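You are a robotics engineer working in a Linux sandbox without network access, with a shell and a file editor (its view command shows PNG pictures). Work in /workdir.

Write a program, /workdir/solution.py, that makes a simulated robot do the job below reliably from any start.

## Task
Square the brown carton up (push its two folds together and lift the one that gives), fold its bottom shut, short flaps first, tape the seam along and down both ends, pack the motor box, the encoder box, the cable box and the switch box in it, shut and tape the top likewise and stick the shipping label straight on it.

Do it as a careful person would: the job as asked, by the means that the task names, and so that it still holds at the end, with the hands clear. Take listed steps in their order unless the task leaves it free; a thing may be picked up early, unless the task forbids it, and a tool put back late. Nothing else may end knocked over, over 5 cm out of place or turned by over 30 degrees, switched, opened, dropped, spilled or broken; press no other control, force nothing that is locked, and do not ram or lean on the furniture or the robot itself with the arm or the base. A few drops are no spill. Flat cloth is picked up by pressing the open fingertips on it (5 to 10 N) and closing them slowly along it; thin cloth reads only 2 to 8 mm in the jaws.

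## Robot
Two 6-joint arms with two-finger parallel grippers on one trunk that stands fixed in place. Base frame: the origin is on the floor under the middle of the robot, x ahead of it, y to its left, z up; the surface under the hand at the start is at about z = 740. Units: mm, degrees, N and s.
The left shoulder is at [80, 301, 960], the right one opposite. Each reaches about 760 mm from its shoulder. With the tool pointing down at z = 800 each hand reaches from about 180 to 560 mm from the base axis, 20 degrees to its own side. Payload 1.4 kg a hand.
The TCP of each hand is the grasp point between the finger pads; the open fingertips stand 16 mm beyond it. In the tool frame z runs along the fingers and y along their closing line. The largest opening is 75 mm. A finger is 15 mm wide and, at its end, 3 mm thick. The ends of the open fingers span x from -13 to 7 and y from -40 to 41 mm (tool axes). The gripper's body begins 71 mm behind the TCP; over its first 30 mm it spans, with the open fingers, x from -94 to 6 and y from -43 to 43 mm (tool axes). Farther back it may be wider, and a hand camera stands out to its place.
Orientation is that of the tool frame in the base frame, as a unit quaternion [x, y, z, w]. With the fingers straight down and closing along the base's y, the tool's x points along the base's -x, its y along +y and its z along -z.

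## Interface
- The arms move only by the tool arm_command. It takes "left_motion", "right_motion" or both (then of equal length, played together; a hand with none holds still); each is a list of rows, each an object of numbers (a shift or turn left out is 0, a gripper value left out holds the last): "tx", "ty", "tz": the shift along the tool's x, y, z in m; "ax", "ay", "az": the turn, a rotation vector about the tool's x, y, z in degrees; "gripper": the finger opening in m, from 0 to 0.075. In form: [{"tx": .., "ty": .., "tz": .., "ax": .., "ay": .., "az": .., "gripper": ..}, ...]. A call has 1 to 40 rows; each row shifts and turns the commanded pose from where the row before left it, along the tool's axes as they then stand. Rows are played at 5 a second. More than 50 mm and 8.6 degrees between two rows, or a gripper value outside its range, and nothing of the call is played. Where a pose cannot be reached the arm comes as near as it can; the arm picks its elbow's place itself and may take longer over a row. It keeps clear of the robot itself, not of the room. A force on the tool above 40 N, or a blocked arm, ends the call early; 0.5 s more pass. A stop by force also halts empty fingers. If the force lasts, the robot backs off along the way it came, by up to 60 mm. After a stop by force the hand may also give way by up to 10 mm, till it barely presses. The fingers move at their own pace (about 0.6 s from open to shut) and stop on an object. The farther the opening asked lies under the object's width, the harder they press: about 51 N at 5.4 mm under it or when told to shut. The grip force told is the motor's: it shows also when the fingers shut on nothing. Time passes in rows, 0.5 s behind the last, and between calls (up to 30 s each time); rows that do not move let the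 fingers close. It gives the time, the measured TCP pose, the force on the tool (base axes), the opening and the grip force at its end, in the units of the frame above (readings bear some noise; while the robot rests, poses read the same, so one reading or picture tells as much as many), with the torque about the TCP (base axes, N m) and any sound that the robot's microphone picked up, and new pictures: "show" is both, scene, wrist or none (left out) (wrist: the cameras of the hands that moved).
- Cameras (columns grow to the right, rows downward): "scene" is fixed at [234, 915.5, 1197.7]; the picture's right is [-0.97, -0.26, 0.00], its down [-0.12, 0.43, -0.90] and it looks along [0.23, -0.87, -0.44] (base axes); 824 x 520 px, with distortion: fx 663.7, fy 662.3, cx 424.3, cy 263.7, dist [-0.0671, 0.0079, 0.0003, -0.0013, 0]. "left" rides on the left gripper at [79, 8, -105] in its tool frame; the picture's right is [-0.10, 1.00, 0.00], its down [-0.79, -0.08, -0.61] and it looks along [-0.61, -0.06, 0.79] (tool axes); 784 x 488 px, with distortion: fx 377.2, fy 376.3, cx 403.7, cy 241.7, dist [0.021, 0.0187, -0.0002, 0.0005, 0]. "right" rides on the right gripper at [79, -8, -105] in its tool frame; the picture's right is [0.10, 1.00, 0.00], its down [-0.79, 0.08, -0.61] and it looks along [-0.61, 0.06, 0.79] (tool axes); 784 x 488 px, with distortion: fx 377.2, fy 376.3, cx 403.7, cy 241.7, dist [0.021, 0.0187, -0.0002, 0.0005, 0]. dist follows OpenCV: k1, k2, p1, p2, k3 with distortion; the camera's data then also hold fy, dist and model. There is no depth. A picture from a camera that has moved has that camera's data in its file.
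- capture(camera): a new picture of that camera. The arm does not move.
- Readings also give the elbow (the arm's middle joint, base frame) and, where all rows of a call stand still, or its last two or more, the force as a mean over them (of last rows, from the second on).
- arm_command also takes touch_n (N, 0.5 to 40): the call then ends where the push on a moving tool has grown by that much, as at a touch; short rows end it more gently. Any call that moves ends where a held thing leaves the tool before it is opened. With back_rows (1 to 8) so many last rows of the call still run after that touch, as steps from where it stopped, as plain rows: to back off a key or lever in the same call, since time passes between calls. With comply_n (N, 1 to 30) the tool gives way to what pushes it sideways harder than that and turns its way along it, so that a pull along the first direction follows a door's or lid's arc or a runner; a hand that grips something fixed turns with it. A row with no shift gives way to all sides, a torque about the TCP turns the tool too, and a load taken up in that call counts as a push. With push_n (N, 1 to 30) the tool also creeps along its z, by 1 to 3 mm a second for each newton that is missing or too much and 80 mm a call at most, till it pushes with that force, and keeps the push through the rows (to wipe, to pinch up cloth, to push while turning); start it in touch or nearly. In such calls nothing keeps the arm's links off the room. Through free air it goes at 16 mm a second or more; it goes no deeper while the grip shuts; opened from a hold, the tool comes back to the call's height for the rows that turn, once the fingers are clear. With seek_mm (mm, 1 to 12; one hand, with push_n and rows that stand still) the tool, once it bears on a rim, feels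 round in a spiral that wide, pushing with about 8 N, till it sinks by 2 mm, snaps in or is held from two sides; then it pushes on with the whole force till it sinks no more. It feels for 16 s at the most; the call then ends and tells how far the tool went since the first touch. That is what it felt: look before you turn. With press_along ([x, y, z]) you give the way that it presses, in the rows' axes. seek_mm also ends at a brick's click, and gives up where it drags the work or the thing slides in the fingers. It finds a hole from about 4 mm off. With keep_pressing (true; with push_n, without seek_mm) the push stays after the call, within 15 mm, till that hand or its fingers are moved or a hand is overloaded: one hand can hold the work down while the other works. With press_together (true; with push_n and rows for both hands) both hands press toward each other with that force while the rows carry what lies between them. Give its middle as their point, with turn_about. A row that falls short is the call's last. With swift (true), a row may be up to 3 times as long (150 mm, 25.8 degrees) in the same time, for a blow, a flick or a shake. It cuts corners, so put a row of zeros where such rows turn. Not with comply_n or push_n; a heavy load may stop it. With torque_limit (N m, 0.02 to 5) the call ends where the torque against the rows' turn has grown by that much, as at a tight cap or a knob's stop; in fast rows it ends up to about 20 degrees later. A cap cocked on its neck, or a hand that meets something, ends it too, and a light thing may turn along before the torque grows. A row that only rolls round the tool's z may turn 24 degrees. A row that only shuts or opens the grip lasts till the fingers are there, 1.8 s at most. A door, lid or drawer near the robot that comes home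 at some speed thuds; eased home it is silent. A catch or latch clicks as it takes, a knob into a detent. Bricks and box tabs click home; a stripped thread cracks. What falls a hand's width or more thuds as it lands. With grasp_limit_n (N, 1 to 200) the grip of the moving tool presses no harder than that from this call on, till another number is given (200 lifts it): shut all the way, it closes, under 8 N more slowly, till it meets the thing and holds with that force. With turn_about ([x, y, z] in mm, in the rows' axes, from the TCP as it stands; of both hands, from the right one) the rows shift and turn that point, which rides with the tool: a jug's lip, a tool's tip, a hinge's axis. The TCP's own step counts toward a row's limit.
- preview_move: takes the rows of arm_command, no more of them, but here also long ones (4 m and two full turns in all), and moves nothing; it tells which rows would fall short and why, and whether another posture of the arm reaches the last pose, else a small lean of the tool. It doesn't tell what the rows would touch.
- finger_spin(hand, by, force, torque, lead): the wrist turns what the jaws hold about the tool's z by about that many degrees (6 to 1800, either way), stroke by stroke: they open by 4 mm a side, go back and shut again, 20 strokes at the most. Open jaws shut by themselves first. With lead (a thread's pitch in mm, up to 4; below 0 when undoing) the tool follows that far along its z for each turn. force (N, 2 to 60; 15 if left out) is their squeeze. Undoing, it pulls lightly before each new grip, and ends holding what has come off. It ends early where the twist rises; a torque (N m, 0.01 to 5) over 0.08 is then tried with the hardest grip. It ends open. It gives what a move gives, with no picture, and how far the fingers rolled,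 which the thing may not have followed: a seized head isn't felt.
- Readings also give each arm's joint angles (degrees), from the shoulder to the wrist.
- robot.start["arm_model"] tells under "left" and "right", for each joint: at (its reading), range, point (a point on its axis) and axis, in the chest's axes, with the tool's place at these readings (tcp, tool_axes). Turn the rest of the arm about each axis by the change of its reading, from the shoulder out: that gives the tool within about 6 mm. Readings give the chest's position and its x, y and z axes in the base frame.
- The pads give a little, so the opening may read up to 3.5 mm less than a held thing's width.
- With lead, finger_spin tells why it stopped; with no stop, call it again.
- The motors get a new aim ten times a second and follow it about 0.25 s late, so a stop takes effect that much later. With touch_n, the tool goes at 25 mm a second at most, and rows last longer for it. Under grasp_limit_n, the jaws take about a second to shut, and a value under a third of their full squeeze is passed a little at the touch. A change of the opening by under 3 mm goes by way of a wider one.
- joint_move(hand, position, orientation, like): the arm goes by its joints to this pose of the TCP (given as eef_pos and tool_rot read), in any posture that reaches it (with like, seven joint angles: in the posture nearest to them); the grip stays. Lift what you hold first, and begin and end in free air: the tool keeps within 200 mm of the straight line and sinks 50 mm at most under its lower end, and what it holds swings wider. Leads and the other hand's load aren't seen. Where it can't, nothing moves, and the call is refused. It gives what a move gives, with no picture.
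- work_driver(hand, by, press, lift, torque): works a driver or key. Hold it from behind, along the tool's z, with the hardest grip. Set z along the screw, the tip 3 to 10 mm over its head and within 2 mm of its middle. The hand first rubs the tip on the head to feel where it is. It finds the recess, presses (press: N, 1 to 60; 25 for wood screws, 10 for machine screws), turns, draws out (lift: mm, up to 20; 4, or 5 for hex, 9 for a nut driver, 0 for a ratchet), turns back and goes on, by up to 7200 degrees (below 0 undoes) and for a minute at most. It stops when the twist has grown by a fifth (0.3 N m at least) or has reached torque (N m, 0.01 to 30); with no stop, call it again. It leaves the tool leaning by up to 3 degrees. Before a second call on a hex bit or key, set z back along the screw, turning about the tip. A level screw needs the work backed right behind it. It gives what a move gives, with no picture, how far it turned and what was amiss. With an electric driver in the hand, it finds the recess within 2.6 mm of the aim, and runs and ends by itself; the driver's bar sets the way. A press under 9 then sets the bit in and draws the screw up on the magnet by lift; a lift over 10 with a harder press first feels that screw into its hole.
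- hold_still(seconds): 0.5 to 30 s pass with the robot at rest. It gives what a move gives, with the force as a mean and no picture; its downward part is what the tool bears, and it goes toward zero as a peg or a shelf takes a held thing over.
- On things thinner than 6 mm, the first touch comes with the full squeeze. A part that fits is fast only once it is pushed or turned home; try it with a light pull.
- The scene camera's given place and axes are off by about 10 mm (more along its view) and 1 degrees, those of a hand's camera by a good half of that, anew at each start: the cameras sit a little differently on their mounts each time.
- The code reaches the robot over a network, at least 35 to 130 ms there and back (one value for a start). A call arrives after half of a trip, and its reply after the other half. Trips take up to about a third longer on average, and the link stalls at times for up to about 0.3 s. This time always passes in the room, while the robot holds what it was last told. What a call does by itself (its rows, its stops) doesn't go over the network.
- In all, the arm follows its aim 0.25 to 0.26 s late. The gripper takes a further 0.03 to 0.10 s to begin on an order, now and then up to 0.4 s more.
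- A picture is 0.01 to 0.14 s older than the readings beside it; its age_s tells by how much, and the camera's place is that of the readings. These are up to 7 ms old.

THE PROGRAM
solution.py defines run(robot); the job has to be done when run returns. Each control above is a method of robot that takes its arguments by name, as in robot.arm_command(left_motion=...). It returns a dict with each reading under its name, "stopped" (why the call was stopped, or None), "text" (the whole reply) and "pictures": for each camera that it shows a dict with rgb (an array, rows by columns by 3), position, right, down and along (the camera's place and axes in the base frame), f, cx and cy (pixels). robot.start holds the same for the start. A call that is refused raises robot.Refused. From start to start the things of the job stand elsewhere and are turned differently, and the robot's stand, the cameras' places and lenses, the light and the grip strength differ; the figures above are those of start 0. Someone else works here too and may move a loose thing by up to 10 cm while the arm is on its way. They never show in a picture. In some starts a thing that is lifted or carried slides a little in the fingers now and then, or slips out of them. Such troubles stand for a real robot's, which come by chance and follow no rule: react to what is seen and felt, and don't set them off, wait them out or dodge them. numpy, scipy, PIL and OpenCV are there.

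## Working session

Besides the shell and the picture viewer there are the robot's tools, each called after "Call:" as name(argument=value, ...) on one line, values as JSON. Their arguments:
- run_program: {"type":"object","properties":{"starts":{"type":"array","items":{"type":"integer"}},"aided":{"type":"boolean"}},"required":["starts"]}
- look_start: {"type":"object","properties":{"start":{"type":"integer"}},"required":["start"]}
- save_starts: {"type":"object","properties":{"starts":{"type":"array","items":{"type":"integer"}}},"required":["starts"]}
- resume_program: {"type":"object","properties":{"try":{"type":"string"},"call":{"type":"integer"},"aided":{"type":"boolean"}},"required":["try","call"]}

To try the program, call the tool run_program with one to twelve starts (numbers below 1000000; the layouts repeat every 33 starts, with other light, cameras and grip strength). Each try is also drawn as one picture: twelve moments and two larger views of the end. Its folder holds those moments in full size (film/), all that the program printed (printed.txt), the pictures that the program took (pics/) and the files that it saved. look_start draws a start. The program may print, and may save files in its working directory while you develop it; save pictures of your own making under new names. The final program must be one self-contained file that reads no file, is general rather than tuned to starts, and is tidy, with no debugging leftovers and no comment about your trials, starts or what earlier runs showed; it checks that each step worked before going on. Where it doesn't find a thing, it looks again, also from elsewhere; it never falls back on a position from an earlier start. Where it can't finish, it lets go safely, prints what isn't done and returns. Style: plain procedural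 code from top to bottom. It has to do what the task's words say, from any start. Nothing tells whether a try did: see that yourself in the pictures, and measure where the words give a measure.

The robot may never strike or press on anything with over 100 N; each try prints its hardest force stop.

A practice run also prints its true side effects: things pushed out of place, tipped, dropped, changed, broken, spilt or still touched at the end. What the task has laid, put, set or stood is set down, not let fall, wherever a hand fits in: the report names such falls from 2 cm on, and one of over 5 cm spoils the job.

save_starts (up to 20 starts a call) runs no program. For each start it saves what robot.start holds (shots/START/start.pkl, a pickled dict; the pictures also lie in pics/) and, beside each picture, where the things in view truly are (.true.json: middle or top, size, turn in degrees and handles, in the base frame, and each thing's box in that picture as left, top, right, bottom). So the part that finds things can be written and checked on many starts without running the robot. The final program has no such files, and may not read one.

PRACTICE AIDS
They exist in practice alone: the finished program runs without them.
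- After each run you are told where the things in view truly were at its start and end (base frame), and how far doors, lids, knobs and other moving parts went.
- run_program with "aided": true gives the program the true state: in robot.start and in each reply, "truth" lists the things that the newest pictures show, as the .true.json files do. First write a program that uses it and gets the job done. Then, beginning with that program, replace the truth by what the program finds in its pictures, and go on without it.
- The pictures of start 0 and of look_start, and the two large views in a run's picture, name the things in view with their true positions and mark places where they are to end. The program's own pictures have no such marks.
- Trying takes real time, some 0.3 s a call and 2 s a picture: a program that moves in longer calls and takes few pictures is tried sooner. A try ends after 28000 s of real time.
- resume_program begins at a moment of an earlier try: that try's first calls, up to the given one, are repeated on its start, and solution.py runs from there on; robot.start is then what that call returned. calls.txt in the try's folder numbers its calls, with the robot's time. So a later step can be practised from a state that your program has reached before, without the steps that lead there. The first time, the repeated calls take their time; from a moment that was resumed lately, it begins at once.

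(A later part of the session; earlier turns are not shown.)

```bash
cd /workdir; cat src/find.py
```

```text
# ---------------------------------------------------------------- calibration and survey

FLAT_CARTON = [np.array([(u, v, z) for u, z in ((-206, 0), (-206, 7), (-35, 11), (35, 0), (204.5, 5), (203, 11))
                         for v in (-135.5, 135.5)])]
GUN_RED = [disc(133, 25.5, 36, (54,)), block((-60, 68), (-11, 11), (12, 46))]
LABEL_ON_FEEDER = [block((-38, 38), (-57, 57), (75,))]
BOARD_LEAN = np.radians(27)
BOARD_DRAWINGS = [np.array([(a, b * np.sin(BOARD_LEAN), b * np.cos(BOARD_LEAN)) for a, b in outline]) for outline in (
    ((54, 13), (54, 79), (147, 79), (147, 13)), ((-149, 36), (-149, 64), (-117, 86), (-55, 64), (-55, 36), (-87, 14)))]
BOX_SIZE = {"motor box": (100, 55, 40), "encoder box": (75, 50, 35), "cable box": (85, 52, 28), "switch box": (70, 45, 30)}
# Joint angles of the right arm, mirrored for the left one, that show the table from many sides.
SURVEY = [(-15, -8, 91, 78, 5, -14), (12, 20, 62, 70, 0, 0), (56, -25, 105, 75, -13, -103), (-13, 17, 102, 74, 48, -102),
          (59, -39, 158, 21, -26, -101), (-2, -40, 150, 42, 31, -95), (27, 39, 70, 76, 14, -71), (-53, -17, 156, 66, 57, -13),
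          (21, -6, 120, 55, 19, -5), (16, 30, 88, 64, 34, 59), (13, -37, 155, 23, 33, 99), (70, -40, 142, 46, -28, 102),
          (-42, 3, 98, 69, 28, -69)]
MIRROR = {"left": vec(-1, 1, 1, 1, -1, -1), "right": np.ones(6)}
ERROR_SPREADS = np.r_[0.6, 0.8, 0.8, 2.5, 2.5, 2.5, 2.5, 2.5, 2.5, 0.3, 7, 7, 7, 0.6, 0.6, 0.6]
FINGER_ENDS = np.array([(6.8, -40.2, 16), (6.8, 40.2, 16)])


def finger_ends(views):
    """The pixels at which one hand's views show the ends of its open fingers."""
    dark = (np.mean([view["masks"]["dark"] for view in views], axis=0) > 0.6).astype(np.uint8)
    patches, ends = cv2.connectedComponents(cv2.morphologyEx(dark, cv2.MORPH_OPEN, np.ones((3, 3), np.uint8)))[1], []
    for x, y in project(views[0], state["mount"][views[0]["side"]], FINGER_ENDS).astype(int):
        near = patches[y - 70:y + 70, x - 75:x + 75]
        rows, columns = np.nonzero(near == 1 + np.bincount(near[-1], minlength=2)[1:].argmax())
        ends.append((x - 75 + columns[rows < rows[0] + 4].mean(), y - 70 + rows[0]))
    return np.array(ends)


def calibrate(views):
    """Fit both arms' errors to the outline of the flat carton in all views; returns its place, or None."""
    homes = {side: joints_for(side, vec(280, 300 * SIGN[side], 750), DOWN) for side in SIDES}
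    own = {side: [view for view in views if view["side"] == side] for side in SIDES}
    ends = {side: finger_ends(own[side]) for side in SIDES}

    def errors_in(x):
        """The arms read true where they touch the table in front of their shoulders."""
        errors = {"left": x[3:19].copy(), "right": x[19:].copy()}
        for side, q in homes.items():
            errors[side][SEAT] -= pose_for(side, q + unread(q, errors[side]))[0] - pose_for(side, q)[0]
        return errors

    def unpack(x):
        errors = errors_in(x)
        return [(camera_pose(view, errors[view["side"]]), x[:3]) for view in views]

    def finger_misses(x):
        return np.concatenate([project(own[side][0], mount_of(side, errors), FINGER_ENDS) - ends[side]
                               for side, errors in zip(SIDES, (x[3:19], x[19:]))]).ravel()

    place = search(views[::3], FLAT_CARTON, "card", around((400, 0), -90, 160, 80, (-30, 0, 30)), (32, 16, 8))[0]
    x, _, fitting = adjust([(view, FLAT_CARTON, "card") for view in views], np.r_[place, np.zeros(32)],
                           np.r_[50, 50, 20, ERROR_SPREADS, ERROR_SPREADS], unpack, (44, 40, 30, 20, 12, 8, 5), finger_misses)
    dev_fit("calibration", x, finger_misses(x), fitting, len(views))
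    if fitting < 0.7:
        return None
    state["errors"] = errors_in(x)
    for side in SIDES:
        resync(side)
    for view in views:
        view["free"] = unhidden(view)
    return x[:3]


def lying_carton(angle):
    """The carton as a tube on its side, its short walls raised to an angle."""
    lean, height = 85 * np.cos(np.radians(angle)), 8 + 170 * np.sin(np.radians(angle))
    return [np.r_[block((-124 - lean, 124 - lean), (-135.5, 135.5), (0,)), block((lean - 124, lean + 124), (-135.5, 135.5), (height,))]]


def standing_carton(top, open_flaps):
    height = top - TABLE
    flaps = [block((-120, 120), (v - 2, v + 2), (height, height + 82)) for v in (-87, 87)]
    return [block((-124, 124), (-89, 89), (0, height + 79 * (open_flaps == 4)))] + flaps * (open_flaps == 2)


def box_shape(size):
    return [block((-size[0] / 2, size[0] / 2), (-size[1] / 2, size[1] / 2), (0, size[2]))]


def box_in(views, name):
    """A box's place; it is noted whether it lies on its base or on its side."""
    length, width, height = BOX_SIZE[name]
    starts = starts_at([spot for spot in spots_of(views, BOX_COLOUR[name], height / 2) if spot[1] > -200], (0, 45, 90, 135))
    fitting, place = best_fit(views, box_shape(BOX_SIZE[name]), BOX_COLOUR[name], starts)
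    state["size"][name] = BOX_SIZE[name]
    if fitting < 0.7:
        on_side, other_place = best_fit(views, box_shape((length, height, width)), BOX_COLOUR[name], starts)
        if on_side > fitting + 0.2:
            fitting, place, state["size"][name] = on_side, other_place, (length, height, width)
    return place if fitting > 0.5 else None


def gun_in(views):
    spots = [spot for spot in spots_of(views, "gun red", 54, 1000, 7000) if spot[1] < -100]
    return locate(views, GUN_RED, "gun red", starts_at(spots, range(-30, 91, 30), (133, 25.5)), 0.45)


def label_in(views):
    return locate(views, LABEL_ON_FEEDER, "white", starts_at(spots_of(views, "white", 75, 1000, 12000), (-120, -90, -60)))


def board_in(views):
    spots = [spot for spot in spots_of(views, "card", 41, 1500, 9000) if spot[0] > 450]
    return locate(views, BOARD_DRAWINGS, "card", starts_at(spots, (-105, -90, -75), (100, 21)), 0.45, 8)


def ball_in(views):
    spots = starts_at(spots_of(views, "yellow", 37, 1000, 6000), (0,))
    ball = [np.concatenate([disc(0, 0, 33 * np.cos(a), (37 + 33 * np.sin(a),)) for a in np.radians((-30, 0, 30, 60, 89))])]
    return locate(views, ball, "yellow", spots, 0.3, 8)


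GRID = block(range(160, 900, 10), range(-700, 700, 10), (TABLE,))


def bare_table(views):
    """For each point of the grid, whether most views that face it show the bare table top there."""
    votes = 0
    for view in views:
        camera = camera_pose(view)
        pixels = (project(view, camera, GRID) / COARSE).astype(np.float32)
        facing = ((GRID - camera[0]) @ camera[1][:, 2] > 40) & (np.linalg.norm(GRID - camera[0], axis=1) < 2 * (camera[0][2] - TABLE))
        votes = votes + facing * cv2.remap(layer(view, "grey")[1], pixels[None], None, cv2.INTER_NEAREST)[0]
    return votes > 0


def is_table(spot):
    return state["table"][np.linalg.norm(GRID - spot, axis=1) < 50].mean() > 0.85


def note_box(name, middle, yaw):
    length, width, height = state["size"][name]
    state["room"][name] = (middle, yaw, length / 2, width / 2, TABLE + height)


def note_gun(handle, yaw):
    state["gun"], frame = (handle, yaw), turn(Z, yaw)
    state["room"].update(roll=(handle + frame @ vec(133, 25, 0), yaw, 50, 50, TABLE + 58),
                         handle=(handle + frame @ vec(10, 0, 0), yaw, 72, 12, TABLE + 47),
                         roller=(handle + frame @ vec(210, -18, 0), yaw, 38, 28, TABLE + 55))


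def note_label(middle, yaw):
    state["label"], state["room"]["feeder"] = (middle, yaw), (middle + 14 * heading(yaw + 90), yaw, 60, 72, TABLE + 75)


def note_carton(middle, yaw, half_length, half_width, top):
    state["carton"], state["room"]["carton"] = (middle, yaw), (middle, yaw, half_length, half_width, top)


def find_box(name, near):
    targets = [near, vec(350, 330, TABLE), vec(600, 400, TABLE), vec(600, 120, TABLE)]
    note_box(name, *on_table(find(name, "left", targets, 330, lambda views: box_in(views, name))))


def find_gun(near):
    note_gun(*on_table(find("tape gun", "right", [near], 380, gun_in)))


def find_label(near):
    note_label(*on_table(find("label", "right", [near + 75 * Z], 260, label_in)))


def survey():
    """Look round with both hands, calibrate the arms and note where everything is."""
    state.update(size={}, room={"things": (vec(500, 0, 0), 0, 600, 900, 830), "board": (vec(900, 0, 0), 0, 345, 320, 1010)})
    views, flat = [], None
    for tilt in (0, 8):
        for q in SURVEY:
            swing(grips=dict.fromkeys(SIDES, 75), **{side: pose_for(side, (q - tilt * np.eye(6)[3]) * MIRROR[side]) for side in SIDES})
            views += [snapshot(side) for side in SIDES]
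            dev_view(views[-2:], 'cal')
        flat = calibrate(views)
        if flat is not None:
            break
    require(flat is not None, "the flat carton is nowhere to be seen")
    note_carton(*on_table(flat), 205, 136, TABLE + 12)
    for name in BOX_SIZE:
        place = box_in(views, name)
        if place is None:
            find_box(name, vec(450, 300, TABLE))
        else:
            note_box(name, *on_table(place))
    for place, note, look_again, near in ((gun_in(views), note_gun, find_gun, vec(430, -350, TABLE)),
                                          (label_in(views), note_label, find_label, vec(650, -350, TABLE))):
        if place is None:
            look_again(near)
        else:
            note(*on_table(place))
    board, ball = board_in(views), ball_in(views)
    foot, yaw = on_table(find("instruction board", "right", [vec(700, 0, 800)], 450, board_in) if board is None else board)
    del state["room"]["things"], state["room"]["board"]
    state["board"] = foot, yaw
    for front, height in ((0, 60), (30, 160), (81, 265)):
        state["room"]["board", height] = (foot + (193 + front) / 2 * heading(yaw + 90), yaw, 210, (193 - front) / 2, TABLE + height)
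    if ball is not None:
        state["room"].update(dish=(on_table(ball)[0], 0, 60, 60, TABLE + 22), ball=(on_table(ball)[0], 0, 33, 33, TABLE + 70))
    state["table"] = bare_table(views) | (gaps_to(state["room"].values(), GRID[:, None], 0).min(1) < 25)
    state["gun at first"] = state["gun"]
```

```bash
cd /workdir; cat src/carton.py
```

```text
# ---------------------------------------------------------------- squaring and moving the carton

LONG, WIDE, WALL, FLAP = 240.0, 170.0, 101.0, 85.0  # from fold to fold
SQUARE_YAW, TAPING_YAW = -90.0, -35.0
INVERTED_TOP, UPRIGHT_TOP = 930.0, 848.0
WALL_MIDDLE = {"lying": 829.0, "inverted": 876.0, "upright": 794.0}
REST = {"left": (vec(290, 330, 1040), leaning(-25, 25)), "right": (vec(290, -330, 1040), leaning(25, 25))}


def axes_of(yaw):
    """Level directions along the carton's length (to the robot's right) and across it (away from the robot)."""
    return heading(yaw), heading(yaw + 90)


def rest(*sides):
    swing(**{side: REST[side] for side in sides or SIDES})


def squeeze_poses(fold, yaw, angle, push, straddle=False):
    """Both hands on the carton's two folds, with the short walls raised to an angle; fold is the left one."""
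    u, _ = axes_of(yaw)
    corner = fold + LONG * u + WIDE * (np.cos(np.radians(angle)) * u + np.sin(np.radians(angle)) * Z)
    along = unit(corner - fold)
    rise = np.clip((angle - 15) / 45, 0, 1)
    frame = turn(Z, yaw + 90)
    left = at(fold - (3 + 2 * rise) * u + (7 * rise - 5) * Z, frame @ turn(X, -12 - 24 * rise) @ DOWN)
    if straddle:
        outer = vec(0, -37.5, 14)
        spot = corner + (6 - 10 * np.clip((90 - angle) / 20, 0, 1)) * u - 15 * Z
        right = pressing("right", at(spot, frame @ turn(X, 20) @ leaning(0, 25), outer), -push * along, outer)
    else:
        spot = corner + 6 * u - (9 + 6 * rise) * Z
        right = pressing("right", at(spot, frame @ turn(X, 5 + 10 * rise) @ DOWN), -push * along)
    return {"left": pressing("left", left, push * along - Z), "right": right}


def opening_push(angle):
    return min(22.0, 4.0 / np.sin(np.radians(angle)))


def crack_open(middle, yaw):
    """Push the two folds of the flat carton together and lift the right one, which gives."""
    u, _ = axes_of(yaw)
    fold = middle - (LONG + WIDE) / 2 * u + 4 * Z
    touch = squeeze_poses(fold, yaw, 1.4, 0)
    apart = {side: shifted(touch[side], -9 * SIGN[side] * u) for side in SIDES}
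    swing(grips={"left": 0, "right": 0}, **{side: shifted(apart[side], 110 * Z) for side in SIDES})
    move(**{side: shifted(apart[side], 14 * Z) for side in SIDES})
    move(speed=30, **{side: shifted(apart[side], -3 * Z) for side in SIDES})
    move(speed=50, **squeeze_poses(fold, yaw, 1.4, 6))
    move(speed=70, **both([squeeze_poses(fold, yaw, angle, push) for angle, push in ((7.5, 6), (7.5, 22))]))
    return fold


def raise_walls(fold, yaw, station):
    """Raise the short walls while sliding the carton to the station, and bend them past square so that they stay."""
    goal = station - LONG / 2 * heading(SQUARE_YAW) + 4 * Z

    def on_the_way(angle):
        return (fold + (goal - fold) * np.clip((angle - 20) / 60, 0, 1),
                yaw + (SQUARE_YAW - yaw) * np.clip((angle - 45) / 45, 0, 1), angle, opening_push(angle))

    move(speed=80, **both([squeeze_poses(*on_the_way(angle)) for angle in (9, 11, 14, 17, 20, *range(25, 91, 5))]))
    dev('arc')
    wait(2)
    back = [squeeze_poses(goal, SQUARE_YAW, angle, push) for angle, push in ((70, 1.5), (50, 0.5), (35, 0), (20, 0))]
    move(speed=150, **both(back))
    dev('back')
    seat = squeeze_poses(goal, SQUARE_YAW, 30, 0, True)
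    move(right=[shifted(aim("right"), vec(0, -15, 60)), shifted(seat["right"], vec(0, -15, 80))])
    grip(2, right=75)
    move(speed=100, right=shifted(seat["right"], vec(0, -10, 0)))
    dev('seat')
    move(speed=120, **both([squeeze_poses(goal, SQUARE_YAW, angle, 3, True) for angle in (35, 45, 55, 65, 75, 85, 94)]))
    dev('94')

    def on_top(angle, down, along=0.0):
        u, inner = heading(SQUARE_YAW), vec(0, 39, 14)
        spot = goal + (LONG - 68) * u + WIDE * (np.cos(np.radians(angle)) * u + np.sin(np.radians(angle)) * Z) + 3 * Z
        R = turn(X, np.interp(angle, (94, 125), (20, 3))) @ leaning(0, 25)
        return pressing("right", at(spot, R, inner), -down * Z - along * u, inner)

    move(speed=60, right=on_top(94, 7, 2))
    move(left=[shifted(aim("left"), vec(0, 30, 50)), shifted(aim("left"), vec(0, 130, 150))])
    dev('top')
    move(speed=100, right=[on_top(100, 7, 1.5), on_top(110, 6.5, 0.5), on_top(120, 5), on_top(128, 5), on_top(135, 5)])
    dev('135')
    wait(3)
    move(speed=100, right=[on_top(125, 2), on_top(112, 1), on_top(100, 0), shifted(on_top(90, 0), 50 * Z)])


def wall_hold(side, point, yaw, spread, pitch, gap=0.0, push=0.0):
    """Open fingertips on a short wall; the fingers are spread from its normal and pitched about it."""
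    u, v = axes_of(yaw)
    n, a, b, ends = SIGN[side] * u, np.radians(spread), np.radians(pitch), vec(7, 0, 14)
    R = tool(np.cos(a) * n + np.sin(a) * (np.cos(b) * v - np.sin(b) * Z), n)
    return pressing(side, at(point - (LONG / 2 + 4 + gap) * n, R, ends), push * (n + 0.1 * Z), ends)


def quarter_turn(middle, yaw, station, before, after, below, ahead, grasp):
    """Take the carton by its short walls and roll it away from the robot by 90 degrees, onto the station.

    below and ahead tell how far it reaches from its walls' middle, grasp where it is held (ahead, up)."""
    def hold(t, lift=0.0, gap=0.0, push=0.0, ease=0.0):
        a, heading_now = np.radians(90 * t), yaw + (SQUARE_YAW - yaw) * t
        point = middle + (station - middle) * t + (below * np.cos(a) + ahead * np.sin(a) + lift) * Z
        point = point + turn(heading(heading_now), -90 * t) @ (grasp[0] * heading(heading_now + 90) + grasp[1] * Z)
        spread = 34 + 14 * t * (after == "upright")
        return {side: wall_hold(side, point, heading_now, spread, 30 + 90 * t - ease, gap, push) for side in SIDES}

    swing(grips={"left": 75, "right": 75}, **hold(0, 60, 55))
    move(**hold(0, 0, 28))
    move(speed=60, **hold(0, push=6))
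    dev('held')
    move(speed=120, spin=30, **both([hold(t, 22, push=6) for t in np.linspace(0, 1, 13)]))
    move(speed=40, **hold(1, -3, push=6))
    dev('down')
    move(speed=80, **both([hold(1, 0, 25), hold(1, 25, 55, ease=15), hold(1, 90, 90, ease=45)]))


def slide(middle, yaw, goal, goal_yaw, height, drag=0.7, squeeze=6):
    """Slide the standing carton to another place and heading between two closed fingertips."""
    def hold(t, gap=0.0, push=0.0):
        u, v = axes_of(yaw + (goal_yaw - yaw) * t)
        poses = {}
        for side, spread, pitch, roll in (("left", 55, 95, 90), ("right", 62, 42, -60)):
            n, a, b = SIGN[side] * u, np.radians(spread), np.radians(pitch)
            R = tool(np.cos(a) * n + np.sin(a) * (np.cos(b) * v - np.sin(b) * Z), n) @ turn(Z, roll)
            spot = middle + (goal - middle) * t + (height - TABLE) * Z - (LONG / 2 + 6 + gap) * n
            poses[side] = pressing(side, at(spot, R), push * n - (t > 0) * (push > 0) * drag * SIGN[side] * np.sign(goal_yaw - yaw) * v)
        return poses

    swing(grips={"left": 0, "right": 0}, **hold(0, 28))
    move(speed=50, **both([hold(0, -4), hold(0, push=2), hold(0, push=squeeze)]))
    move(speed=90, spin=25, **both([hold(t, push=squeeze) for t in np.linspace(0, 1, 9)[1:]]))
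    dev('slid')
    move(speed=80, **hold(1, 26))


# ---------------------------------------------------------------- flaps

def on_flap(hinge, inward, angle, radius, gap):
    """A point off the outer face of a flap that is bent in by an angle, and that face's normal."""
    a = np.radians(angle)
    normal = np.sin(a) * Z - np.cos(a) * inward
    return hinge + radius * (np.sin(a) * inward + np.cos(a) * Z) + gap * normal, normal


def bending(angle):
    """The share of its full resistance that a flap puts up at an angle."""
    return min(1.0, (angle + 2) / 17)


def fold_short_flaps(middle, yaw, top, packed):
    """Bend the short flaps far in and hold them, so that they spring back to about level; boxes stop the right one early."""
    u, _ = axes_of(yaw)

    def hands(angle, push=0.0, radius=58, gap=8):
        poses = {}
        for side in SIDES:
            n, own = SIGN[side] * u, min(angle, 107) if packed and side == "right" else angle
            tilt = np.radians(np.interp(own, (90, 150), (30, 16)))
            spot, normal = on_flap(middle + (top - 6.5 - TABLE) * Z - LONG / 2 * n, n, own, radius, gap)
            poses[side] = pressing(side, at(spot, tool(np.sin(tilt) * n - np.cos(tilt) * Z, -n), (-3, 0, 13)),
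                                   -push * normal - 5 * (own < angle and push > 0) * Z)
        return poses

    swing(grips={"left": 0, "right": 0}, **hands(0, radius=85, gap=65))
    move(**hands(0, gap=22))
    move(speed=100, **both([hands(angle, 4.3 * bending(angle)) for angle in (0, *np.linspace(15, 154, 10))]))
    dev('short')
    wait(5)
    move(speed=120, **both([hands(angle) for angle in (134, 112, 90, 70)] + [hands(45, radius=75, gap=35)]))
    move(**{side: shifted(aim(side), vec(0, 90 * SIGN[side], 30)) for side in SIDES})


def far_flap_pose(middle, yaw, top, angle, push=0.0, along=-45, radius=66, gap=3, width=44):
    """The left hand astride the far flap: the pad of its outer finger bends it, the other lands on the near flap."""
    u, v = axes_of(yaw)
    spot, normal = on_flap(middle + (top - 2.5 - TABLE) * Z + along * u + 86.5 * v, -v, angle, radius, gap)
    return pressing("left", at(spot - width / 2 * v, leaning(yaw, 40)), -push * normal)


def fold_long_flaps(middle, yaw, top, packed):
    """Shut the near flap, then the far one; the left hand stays to hold both.

    While the near one is pushed, the left hand braces the empty carton at its far flap. On the packed carton it
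    presses the right short flap, which would stand in the way, down on the boxes."""
    u, v = axes_of(yaw)

    def near(angle, push=0.0, radius=62, gap=5, pull=0.0, tilt=50 if packed else 40):
        spot, normal = on_flap(middle + (top - 2.5 - TABLE) * Z + 12 * u - 86.5 * v, v, angle, radius, gap)
        return pressing("right", at(spot, leaning(yaw + 101, tilt, 40)), pull * v - push * normal)

    def near_held(push=17.0, pull=0.0):
        return near(90, push, gap=2, pull=pull, tilt=39)

    def far(angle, push=0.0, **how):
        return far_flap_pose(middle, yaw, top, angle, push, **how)

    def brace(push=0.0, radius=45, gap=3):
        return far(0, push, along=10, radius=radius, gap=gap, width=60)

    def hold_down(angle, push=0.0, gap=5):
        spot, _ = on_flap(middle + (top - 6.5 - TABLE) * Z + LONG / 2 * u + 36 * v, -u, angle, 62, gap)
        return pressing("left", at(spot, leaning(yaw, 29), (-3, 0, 13)), -push * Z)

    angles = (0, 8, 16, 24, 32, 40, 50, 60, 70, 80, 90)
    pushes = [near(a, 7.5 * bending(a)) for a in angles[:-2]] + [near(80, 9, gap=3), near(90, 11, gap=2)]
    if packed:
        swing(grips={"left": 0, "right": 0}, left=shifted(hold_down(60), 85 * Z), right=near(0, radius=100, gap=50))
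        move(speed=130, left=hold_down(60, gap=20), right=near(0, gap=20))
        move(speed=70, left=[hold_down(70, 2), hold_down(90, 4), hold_down(106, 17)])
        move(speed=60, right=pushes)
        move(speed=130, left=[hold_down(95), shifted(hold_down(90), 110 * Z)])
        move(left=far(0, radius=125, gap=14), grips={"left": 44})
        move(speed=110, left=far(0, radius=61, gap=12), right=near_held())
    else:
        swing(grips={"left": 60, "right": 0}, left=brace(radius=135, gap=22), right=near(0, radius=100, gap=50))
        move(left=brace(gap=22), right=near(0, gap=20))
        move(speed=60, left=[brace(max(7 * bending(a) * np.cos(np.radians(a + 12)), 0.7)) for a in angles], right=pushes)
        move(speed=110, left=[far(0, along=10, gap=10), far(0, gap=10)], right=near_held(), grips={"left": 44})
    dev('near90')
    angles = (0, 8, 16, 26, 38, 50, 65, 80)
    move(speed=70, left=[far(a, 8.5 * bending(a)) for a in angles],
         right=[near_held(pull=7 * bending(a) * np.cos(np.radians(a))) for a in angles])
    dev('far80')
    move(speed=60, left=far(90, 18, gap=2))
    off = near_held(0)
    move(speed=150, right=[off, shifted(off, 40 * Z - 20 * v), shifted(off, 70 * Z - 150 * v)])
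```

```bash
cd /workdir; cat src/tape.py src/label.py
```

```text
# ---------------------------------------------------------------- tape gun
# The gun's own frame has its origin in the middle of the handle, x toward the roller and z up as it lies.

GUN_GRASP = vec(45, 0, -9)
TOOL_IN_GUN = turn(Y, -12) @ np.diag([1.0, -1.0, -1.0])
ROLLER = TOOL_IN_GUN.T @ (vec(235, -33.5, 0) - GUN_GRASP)
GUN_WEIGHT = (4.2 * Z, TOOL_IN_GUN.T @ (vec(110, 5, -3) - GUN_GRASP))
GUN_BALLS = [(*TOOL_IN_GUN.T @ (vec(x, y, z) - GUN_GRASP), r) for x, y, z, r in
             [(x, 0, 0, 18) for x in (-45, -15, 75, 195)] + [(230, -28, z, 18) for z in (-14, 14)]
             + [(133 + x, 25.5 + y, 0, 32) for x in (-20, 20) for y in (-20, 20)]]


def shift_gun(handle, yaw, goal, goal_yaw):
    """Move and turn the gun as it lies on the table."""
    def over(place, angle, height):
        return place + 10 * heading(angle) + height * Z, tool(-Z, -heading(angle))

    swing(right=over(handle, yaw, 130), grips={"right": 66})
    move(speed=130, right=[over(handle, yaw, 45), over(handle, yaw, 26)])
    grip(right=0)
    state["load"]["right"] = (4.2 * Z, vec(-100, 0, 0))
    move(speed=110, spin=33, right=[over(handle, yaw, 34), over(goal, goal_yaw, 34), over(goal, goal_yaw, 28)])
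    state["load"]["right"] = None
    move(right=over(goal, goal_yaw, 26))
    grip(right=66)
    move(right=over(goal, goal_yaw, 130))


def lying_gun_pose(handle, yaw, lift=0.0):
    frame = turn(Z, yaw)
    return handle + (29 + lift) * Z + frame @ GUN_GRASP, frame @ TOOL_IN_GUN


def take_gun(handle, yaw):
    swing(right=lying_gun_pose(handle, yaw, 110), grips={"right": 60})
    move(speed=120, right=[lying_gun_pose(handle, yaw, 20), lying_gun_pose(handle, yaw, -2)])
    grip(right=0)
    state["load"]["right"], state["carried"]["right"] = GUN_WEIGHT, GUN_BALLS
    move(speed=120, right=lying_gun_pose(handle, yaw, 170))


def lay_gun_down(handle, yaw):
    swing(right=lying_gun_pose(handle, yaw, 170))
    move(speed=120, right=lying_gun_pose(handle, yaw, 16))
    move(speed=40, right=lying_gun_pose(handle, yaw, -1))
    state["load"]["right"], state["carried"]["right"] = None, []
    move(right=lying_gun_pose(handle, yaw, -2))
    grip(right=60)
    move(right=lying_gun_pose(handle, yaw, 110))


def roller_pose(middle, yaw, top, along, height, lean, forward=0.0, down=0.0):
    """The gun upright over the seam, its roller so far along it from the middle and above the top, pushing."""
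    t, a = -heading(yaw), np.radians(lean)
    x, y = -np.cos(a) * Z - np.sin(a) * t, np.sin(a) * Z - np.cos(a) * t
    R = np.column_stack([x, y, cross(x, y)]) @ TOOL_IN_GUN
    spot = middle + along * t + (top + height - TABLE) * Z + 0.7 * max(down, 0) * heading(yaw + 90)
    return pressing("right", at(spot, R, ROLLER), forward * t - down * Z, ROLLER)


def lay_tape(middle, yaw, top):
    """Roll one strip up the right wall, along the seam and down the left wall, while the left hand holds the flaps."""
    u, v = axes_of(yaw)

    def roll(*points, speed=50):
        move(speed=speed, right=[roller_pose(middle, yaw, top, *point) for point in points])
        spot = tip("right", ROLLER)
        dev_roll(points[-1], middle, yaw, top)
        return (middle - spot) @ u, spot[2] - top

    def steady(push=0.0, lift=0.0, aside=0.0):
        spot = middle + (top + 2 + lift - TABLE) * Z - 30 * u + (28 + aside) * v
        return pressing("left", at(spot, leaning(-90, 55, -42)), -push * (Z + 0.2 * u))

    swing(right=roller_pose(middle, yaw, top, -185, 40, 0))
    _, height = roll((-170, -62, 0), speed=130)
    wall, _ = roll((-136, -124 - height, 0, 7), speed=60)
    _, height = roll((wall, -30, 0, 7, -0.5))
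    roll((wall, -37 - height, 0, 7, -0.5))
    dev('tape_up')
    along, _ = roll((wall - 6, -5, 0), (wall - 6, 22, 2), (wall + 11, 24, 4), speed=80)
    roll((2 * (wall + 9) - along, 12, 4, 0, 8))
    dev('tape_over')
    roll((-10, 12, 10, 0, 8), speed=60)
    dev('tape_half')
    off = far_flap_pose(middle, yaw, top, 90, gap=2)
    move(speed=100, left=[off, shifted(off, 20 * Z - 20 * u)])
    move(left=steady(lift=30, aside=75), grips={"left": 0})
    along, _ = roll((40, 12, 25, 0, 8), (95, 12, 38, 0, 8), speed=70)
    move(left=steady(lift=18))
    move(speed=60, left=steady(20))
    roll((95 + wall + 245 - along, 12, 42, 0, 8))
    dev('tape_edge')
    _, height = roll((wall + 247, 14, 44), (wall + 259, 22, 46), (wall + 280, 18, 48), (wall + 280, -14, 50), speed=80)
    roll((wall + 270, -30 - height, 50, -7))
    dev('tape_wall')
    roll((wall + 270, -64, 46, -7))
    dev('tape_end')
    roll((wall + 272, -58, 46), (165, -54, 40), (195, -42, 32), (230, -22, 22), speed=100)
    dev('tape_cut')
    move(left=[steady(), steady(lift=40, aside=40)])


# ---------------------------------------------------------------- label

LABEL_LENGTH, LABEL_BITE = 114.0, 15.0
LABEL_ON_CARTON = [block((-57, 57), (-38, 38), (UPRIGHT_TOP - 2 - TABLE,))]
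PINCH = vec(-3, 0, 15)


def take_label():
    """Pinch the end that stands out from the feeder and peel the label off."""
    find_label(state["label"][0])
    middle, yaw = state["label"]
    bite = middle + (LABEL_BITE - LABEL_LENGTH / 2) * heading(yaw + 90) + 73 * Z

    def poses(skew, tilt):
        return [at(bite - back * heading(yaw + 90 + skew) + lift * Z, leaning(yaw + 90 + skew, tilt, 90), PINCH)
                for back, lift in ((50, 60), (35, 2), (0, 0), (15, 12), (30, 42), (50, 100))]

    grasps = [(skew, tilt) for gap in (8, 0) for skew in (0, -12, 12, -24, 24) for tilt in (66, 60, 54)
              if fits("right", poses(skew, tilt), 34, ("feeder",), gap)]
    require(grasps, "the label is out of reach")
    above, before, pinching, *peeling = poses(*grasps[0])
    swing(right=above, grips={"right": 34})
    move(speed=80, right=before)
    move(speed=40, right=pinching)
    grip(2, right=0)
    move(speed=45, right=peeling)
    view = snapshot("right")
    dev_view([view], 'peeled')
    require(coverage([view], LABEL_ON_FEEDER, (*middle[:2], yaw), "white") < 0.5, "the label stayed on the feeder")
    state["carried"]["right"] = [(-3, 0, z, 30) for z in (45, 85)]
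    return pinching[1].T @ turn(Z, yaw + 90) @ turn(Y, grasps[0][1] - 66)


def dab(spot, yaw, lift=0.0, push=0.0):
    return pressing("left", at(spot + lift * Z, leaning(yaw, 30, -90), PINCH), -push * Z)


def lay_label(middle, yaw, label_in_tool):
    """Lay the label's free end on the near flap, hold it there, let go of the other end and press it all down."""
    u, v = axes_of(yaw)
    free_end = middle + (UPRIGHT_TOP - 2 - TABLE) * Z - 45 * v - (LABEL_LENGTH / 2 - 6) * u

    def held(slope, lift=0.0, back=0.0):
        reach = (LABEL_LENGTH - LABEL_BITE) * (np.cos(np.radians(slope)) * u + np.sin(np.radians(slope)) * Z)
        return at(free_end + reach + lift * Z + back * u, turn(Z, yaw + 180) @ label_in_tool.T, PINCH)

    swing(right=held(38, 25), left=dab(free_end - 30 * u, yaw, 80), grips={"left": 0})
    move(speed=50, right=[held(38), held(28), held(18), held(9)])
    move(speed=60, left=[dab(free_end + along * u, yaw, *how) for along in (12, 40) for how in ((14,), (0, 8), (0, 8), (14,))][:-1])
    state["carried"]["right"] = []
    grip(2, right=10)
    move(speed=60, right=[held(9, 0, 25), held(9, 25, 60), held(9, 60, 110)])
    dev('label_free')
    spots = [free_end + along * u + (k % 3 - 1) * 23 * v for k, along in enumerate(range(2, 104, 7))]
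    move(speed=110, left=[dab(free_end + 40 * u, yaw, 16)] + [
        dab(spot, yaw, *how) for spot in spots for how in ((16,), (0, 8), (0, 8), (0, 8), (16,))] + [dab(spots[-1], yaw, 70)])
```

```bash
cd /workdir; cat src/boxes.py
```

```text
# ---------------------------------------------------------------- boxes
# A grasp is the tilt of the fingers and how far the box's middle lies beyond the TCP.
# The boxes go into two stacks at the right end, which leaves the left short flap room to be bent far in.

PACKING_GRASPS = [(28, -10), (20, 14)]
OTHER_GRASPS = [(tilt, 0) for tilt in (0, 15, 28)] + [(tilt, 16) for tilt in (28, 38, 46)]
STACKED_ON = {"motor box": None, "cable box": None, "switch box": "motor box", "encoder box": "cable box"}
STACK_ALONG, STACK_ACROSS = 46, {"motor box": -34, "cable box": 35}
FLOOR = TABLE + 6
HANDY = vec(400, 330, TABLE)


def box_pose(name, middle, azimuth, grasp, lift=0.0):
    tilt, beyond = grasp
    return middle - beyond * heading(azimuth) + (max(23, state["size"][name][2] - 14) + lift) * Z, leaning(azimuth, tilt)


def box_balls(name, middle, yaw):
    length, width, height = state["size"][name]
    return np.array([middle + a * (length / 2 - 14) * heading(yaw) + b * (width / 2 - 14) * heading(yaw + 90) + height / 2 * Z
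                     for a in (-1, 0, 1) for b in (-1, 1)])


def box_gap(name, middle, yaw):
    """How far a box at this place would be from the other things."""
    return room_gaps(box_balls(name, middle, yaw)[None], 17, (name, "table")).min()


def in_the_way(name, middle, yaw, spare=0):
    return gaps_to(state["needed"], box_balls(name, middle, yaw)[None], 17).min() < spare


def can_grasp(name, middle, azimuth, grasp):
    return fits("left", [box_pose(name, middle, azimuth, grasp, lift) for lift in (0, 50)], state["size"][name][1] + 16, (name,))


def best_grasp(name, middle, yaw, grasps):
    """The first of the grasps that fits, with the way along the box in which the fingers lean; or None."""
    for grasp in grasps:
        ways = [azimuth for azimuth in (yaw, yaw + 180) if can_grasp(name, middle, azimuth, grasp)]
        if ways:
            return max(ways, key=lambda azimuth: margin("left", *box_pose(name, middle, azimuth, grasp))), grasp
    return None


def look_from_above(name, pose):
    """Look at a box from just behind the pose that is to take it; returns its place if it is still about there."""
    middle, yaw = state["room"][name][:2]
    poses = [shifted(pose, up * Z - back * pose[1][:, 2]) for up, back in ((0, 85), (25, 60), (50, 25))]
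    swing(left=next((pose for pose in poses if fits("left", [pose], 75, gap=10)), poses[-1]), grips={"left": 75})
    view = snapshot("left")
    dev_view([view], 'hover')
    place = locate([view], box_shape(state["size"][name]), BOX_COLOUR[name], around(middle, yaw, 20, 20), 0.45, 5)
    if place is None:
        find_box(name, middle)
    else:
        note_box(name, *on_table(place))
    now, turned = state["room"][name][0], wrap(state["room"][name][1] - yaw, 180)
    return (now, turned) if np.linalg.norm(now - middle) < 12 and abs(turned) < 10 else None


def pick_box(name, azimuth, grasp):
    """Take a box up; False if it has moved, so that the grasp has to be chosen anew."""
    seen = look_from_above(name, box_pose(name, state["room"][name][0], azimuth, grasp))
    if seen is None:
        return False
    middle, azimuth, width = seen[0], azimuth + seen[1], state["size"][name][1]
    move(left=box_pose(name, middle, azimuth, grasp, 45), grips={"left": min(75, width + 24)})
    move(speed=90, left=box_pose(name, middle, azimuth, grasp))
    require(abs(measured("left")[0][2] - aim("left")[0][2]) < 13, f"the fingers came down on the {name}")
    grip(left=width - 8)
    dev('grasped')
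    require(abs(opening("left") - width + 0.8) < 4, f"the fingers missed the {name}")
    p, R = aim("left")
    state["carried"]["left"] = [(*R.T @ (ball - p), 18) for ball in box_balls(name, middle, azimuth)]
    state["box"] = name, middle, azimuth, grasp
    del state["room"][name]
    move(speed=120, left=box_pose(name, middle, azimuth, grasp, 50))
    return True


def holds_box():
    return state["box"] is not None and opening("left") > state["size"][state["box"][0]][1] - 5


def let_go_of_box(name):
    require(holds_box(), f"the {name} slipped out of the fingers")
    state["carried"]["left"], state["box"] = [], None
    grip(left=state["size"][name][1] + 11)


def set_box_down(name, middle, azimuth, grasp):
    swing(left=box_pose(name, middle, azimuth, grasp, 50))
    move(speed=90, left=box_pose(name, middle, azimuth, grasp, -2))
    let_go_of_box(name)
    note_box(name, middle, azimuth)
    move(speed=120, left=box_pose(name, middle, azimuth, grasp, 50))


def drag_pose(name, middle, roll, lift=0.0):
    """The closed fingertips on a box's top, tilted no more than the distance calls for."""
    out = middle - SHOULDER["left"]
    tilt = np.interp(np.hypot(*out[:2]), (430, 600, 730), (10, 42, 66))
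    R = leaning(bearing(out), tilt, roll)
    return at(middle + (state["size"][name][2] + lift) * Z, R, (5 if R[2, 0] < 0 else -11, 0, 15))


def drag_box(name, goal, roll):
    seen = look_from_above(name, drag_pose(name, state["room"][name][0], roll, 10))
    if seen is None:
        return
    middle, yaw = state["room"][name][:2]
    way = unit(goal - middle)

    def on_top(t, lift=0.0, push=0.0, pull=0.0):
        return pressing("left", drag_pose(name, middle + t * (goal - middle) - 11 * way, roll, lift), pull * way - push * Z)

    move(left=on_top(0, 35), grips={"left": 0})
    move(speed=60, left=[on_top(0, -6), on_top(0, 0, 7)])
    move(speed=80, left=[on_top(t, 0, 7, 3.5) for t in np.linspace(0.1, 1, 6)])
    dev('dragged')
    move(speed=120, left=[on_top(1), on_top(1, 35)])
    note_box(name, goal, yaw)
    find_box(name, goal)


def parking_place(name, grasp):
    """A free place out of the way where a box can be set down with this grasp and later be taken up for packing."""
    spots = [vec(x, y, TABLE) for x in range(225, 620, 25) for y in range(200, 560, 25)]
    for spot in sorted(filter(is_table, spots), key=lambda spot: np.linalg.norm(spot - HANDY)):
        for way in (0, -30, 30, -60, 60, -90, 90):
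            if (box_gap(name, spot, way) > 26 and not in_the_way(name, spot, way, 6) and can_grasp(name, spot, way, grasp)
                    and best_grasp(name, spot, way, PACKING_GRASPS)):
                return spot, way
    return None


def dragging_goal(name):
    """Where a box can be dragged to in a straight line, nearer to the left hand, and with which roll of the hand."""
    middle, yaw = state["room"][name][:2]
    goals = [middle + length * heading(way) for way in range(0, 360, 15) for length in range(40, 241, 25)]
    goals = [goal for goal in goals if np.linalg.norm(goal - HANDY) < np.linalg.norm(middle - HANDY) - 25]
    least = min(box_gap(name, middle, yaw) - 1, 10)
    for goal in sorted(goals, key=lambda goal: np.linalg.norm(goal - HANDY) + 0.5 * np.linalg.norm(goal - middle)):
        way = [middle + t * (goal - middle) for t in np.linspace(0, 1, 9)]
        if box_gap(name, goal, yaw) > 20 and is_table(goal) and all(box_gap(name, place, yaw) > least for place in way):
            for roll in (0, 50, -50, 90, -90):
                if fits("left", [drag_pose(name, place, roll) for place in way], 0, (name,), 6):
                    return goal, roll
    return None


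def bring_nearer(name):
    """Carry a box to a parking place, or else drag it on; False if neither is possible."""
    for grasp in OTHER_GRASPS:
        taking = best_grasp(name, *state["room"][name][:2], [grasp])
        parking = taking and parking_place(name, grasp)
        if parking:
            if pick_box(name, *taking):
                set_box_down(name, *parking, grasp)
            return True
    dragging = dragging_goal(name)
    if dragging:
        drag_box(name, *dragging)
    return bool(dragging)


def move_a_box(names):
    """Bring one of these boxes nearer, or else another one that may be in their way."""
    def distance(name):
        return np.linalg.norm(state["room"][name][0] - HANDY)

    others = [name for name in BOX_SIZE if name in state["room"] and name not in names]
    for name in sorted(names, key=distance) + sorted(others, key=lambda name: np.linalg.norm(state["room"][name][0] - state["room"][names[0]][0])):
        if bring_nearer(name):
            return
    raise Failed(f"the {names[0]} is out of reach")


def lower_into_carton(name, grasp):
    """Lower the held box onto its stack; the hand passes the flaps' edges in the middle of the opening."""
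    (middle, yaw), under = state["carton"], STACKED_ON[name]
    u, v = axes_of(yaw)
    across, floor = STACK_ACROSS[under or name], FLOOR + (state["size"][under][2] if under else 0)
    slot = box_pose(name, middle + STACK_ALONG * u + across * v, yaw, grasp, floor - TABLE - 2)

    def in_opening(height, tilt, aside=0.0):
        return middle + (4.5 + 1.68 * tilt) * u + aside * v + (height - TABLE) * Z, leaning(yaw, tilt)

    way_in = [shifted(in_opening(985, grasp[0] + 6), -16 * u), in_opening(910, grasp[0]),
              in_opening(865, grasp[0], 0.6 * across), shifted(slot, 30 * Z), slot]
    swing(left=way_in[0])
    move(speed=110, left=way_in[1:-1])
    move(speed=60, left=slot)
    dev('in')
    require(abs(measured("left")[0][2] - slot[0][2]) < 15, f"the {name} did not go down into the carton")
    let_go_of_box(name)
    state["packed"].append(name)
    move(speed=140, left=way_in[-2::-1])


def find_boxes_again():
    """After a mishap: put back a box that is still held, and look for any that is not where it was."""
    if holds_box():
        set_box_down(*state["box"])
    elif state["box"]:
        name, middle = state["box"][:2]
        state["carried"]["left"], state["box"] = [], None
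        find_box(name, middle)
```

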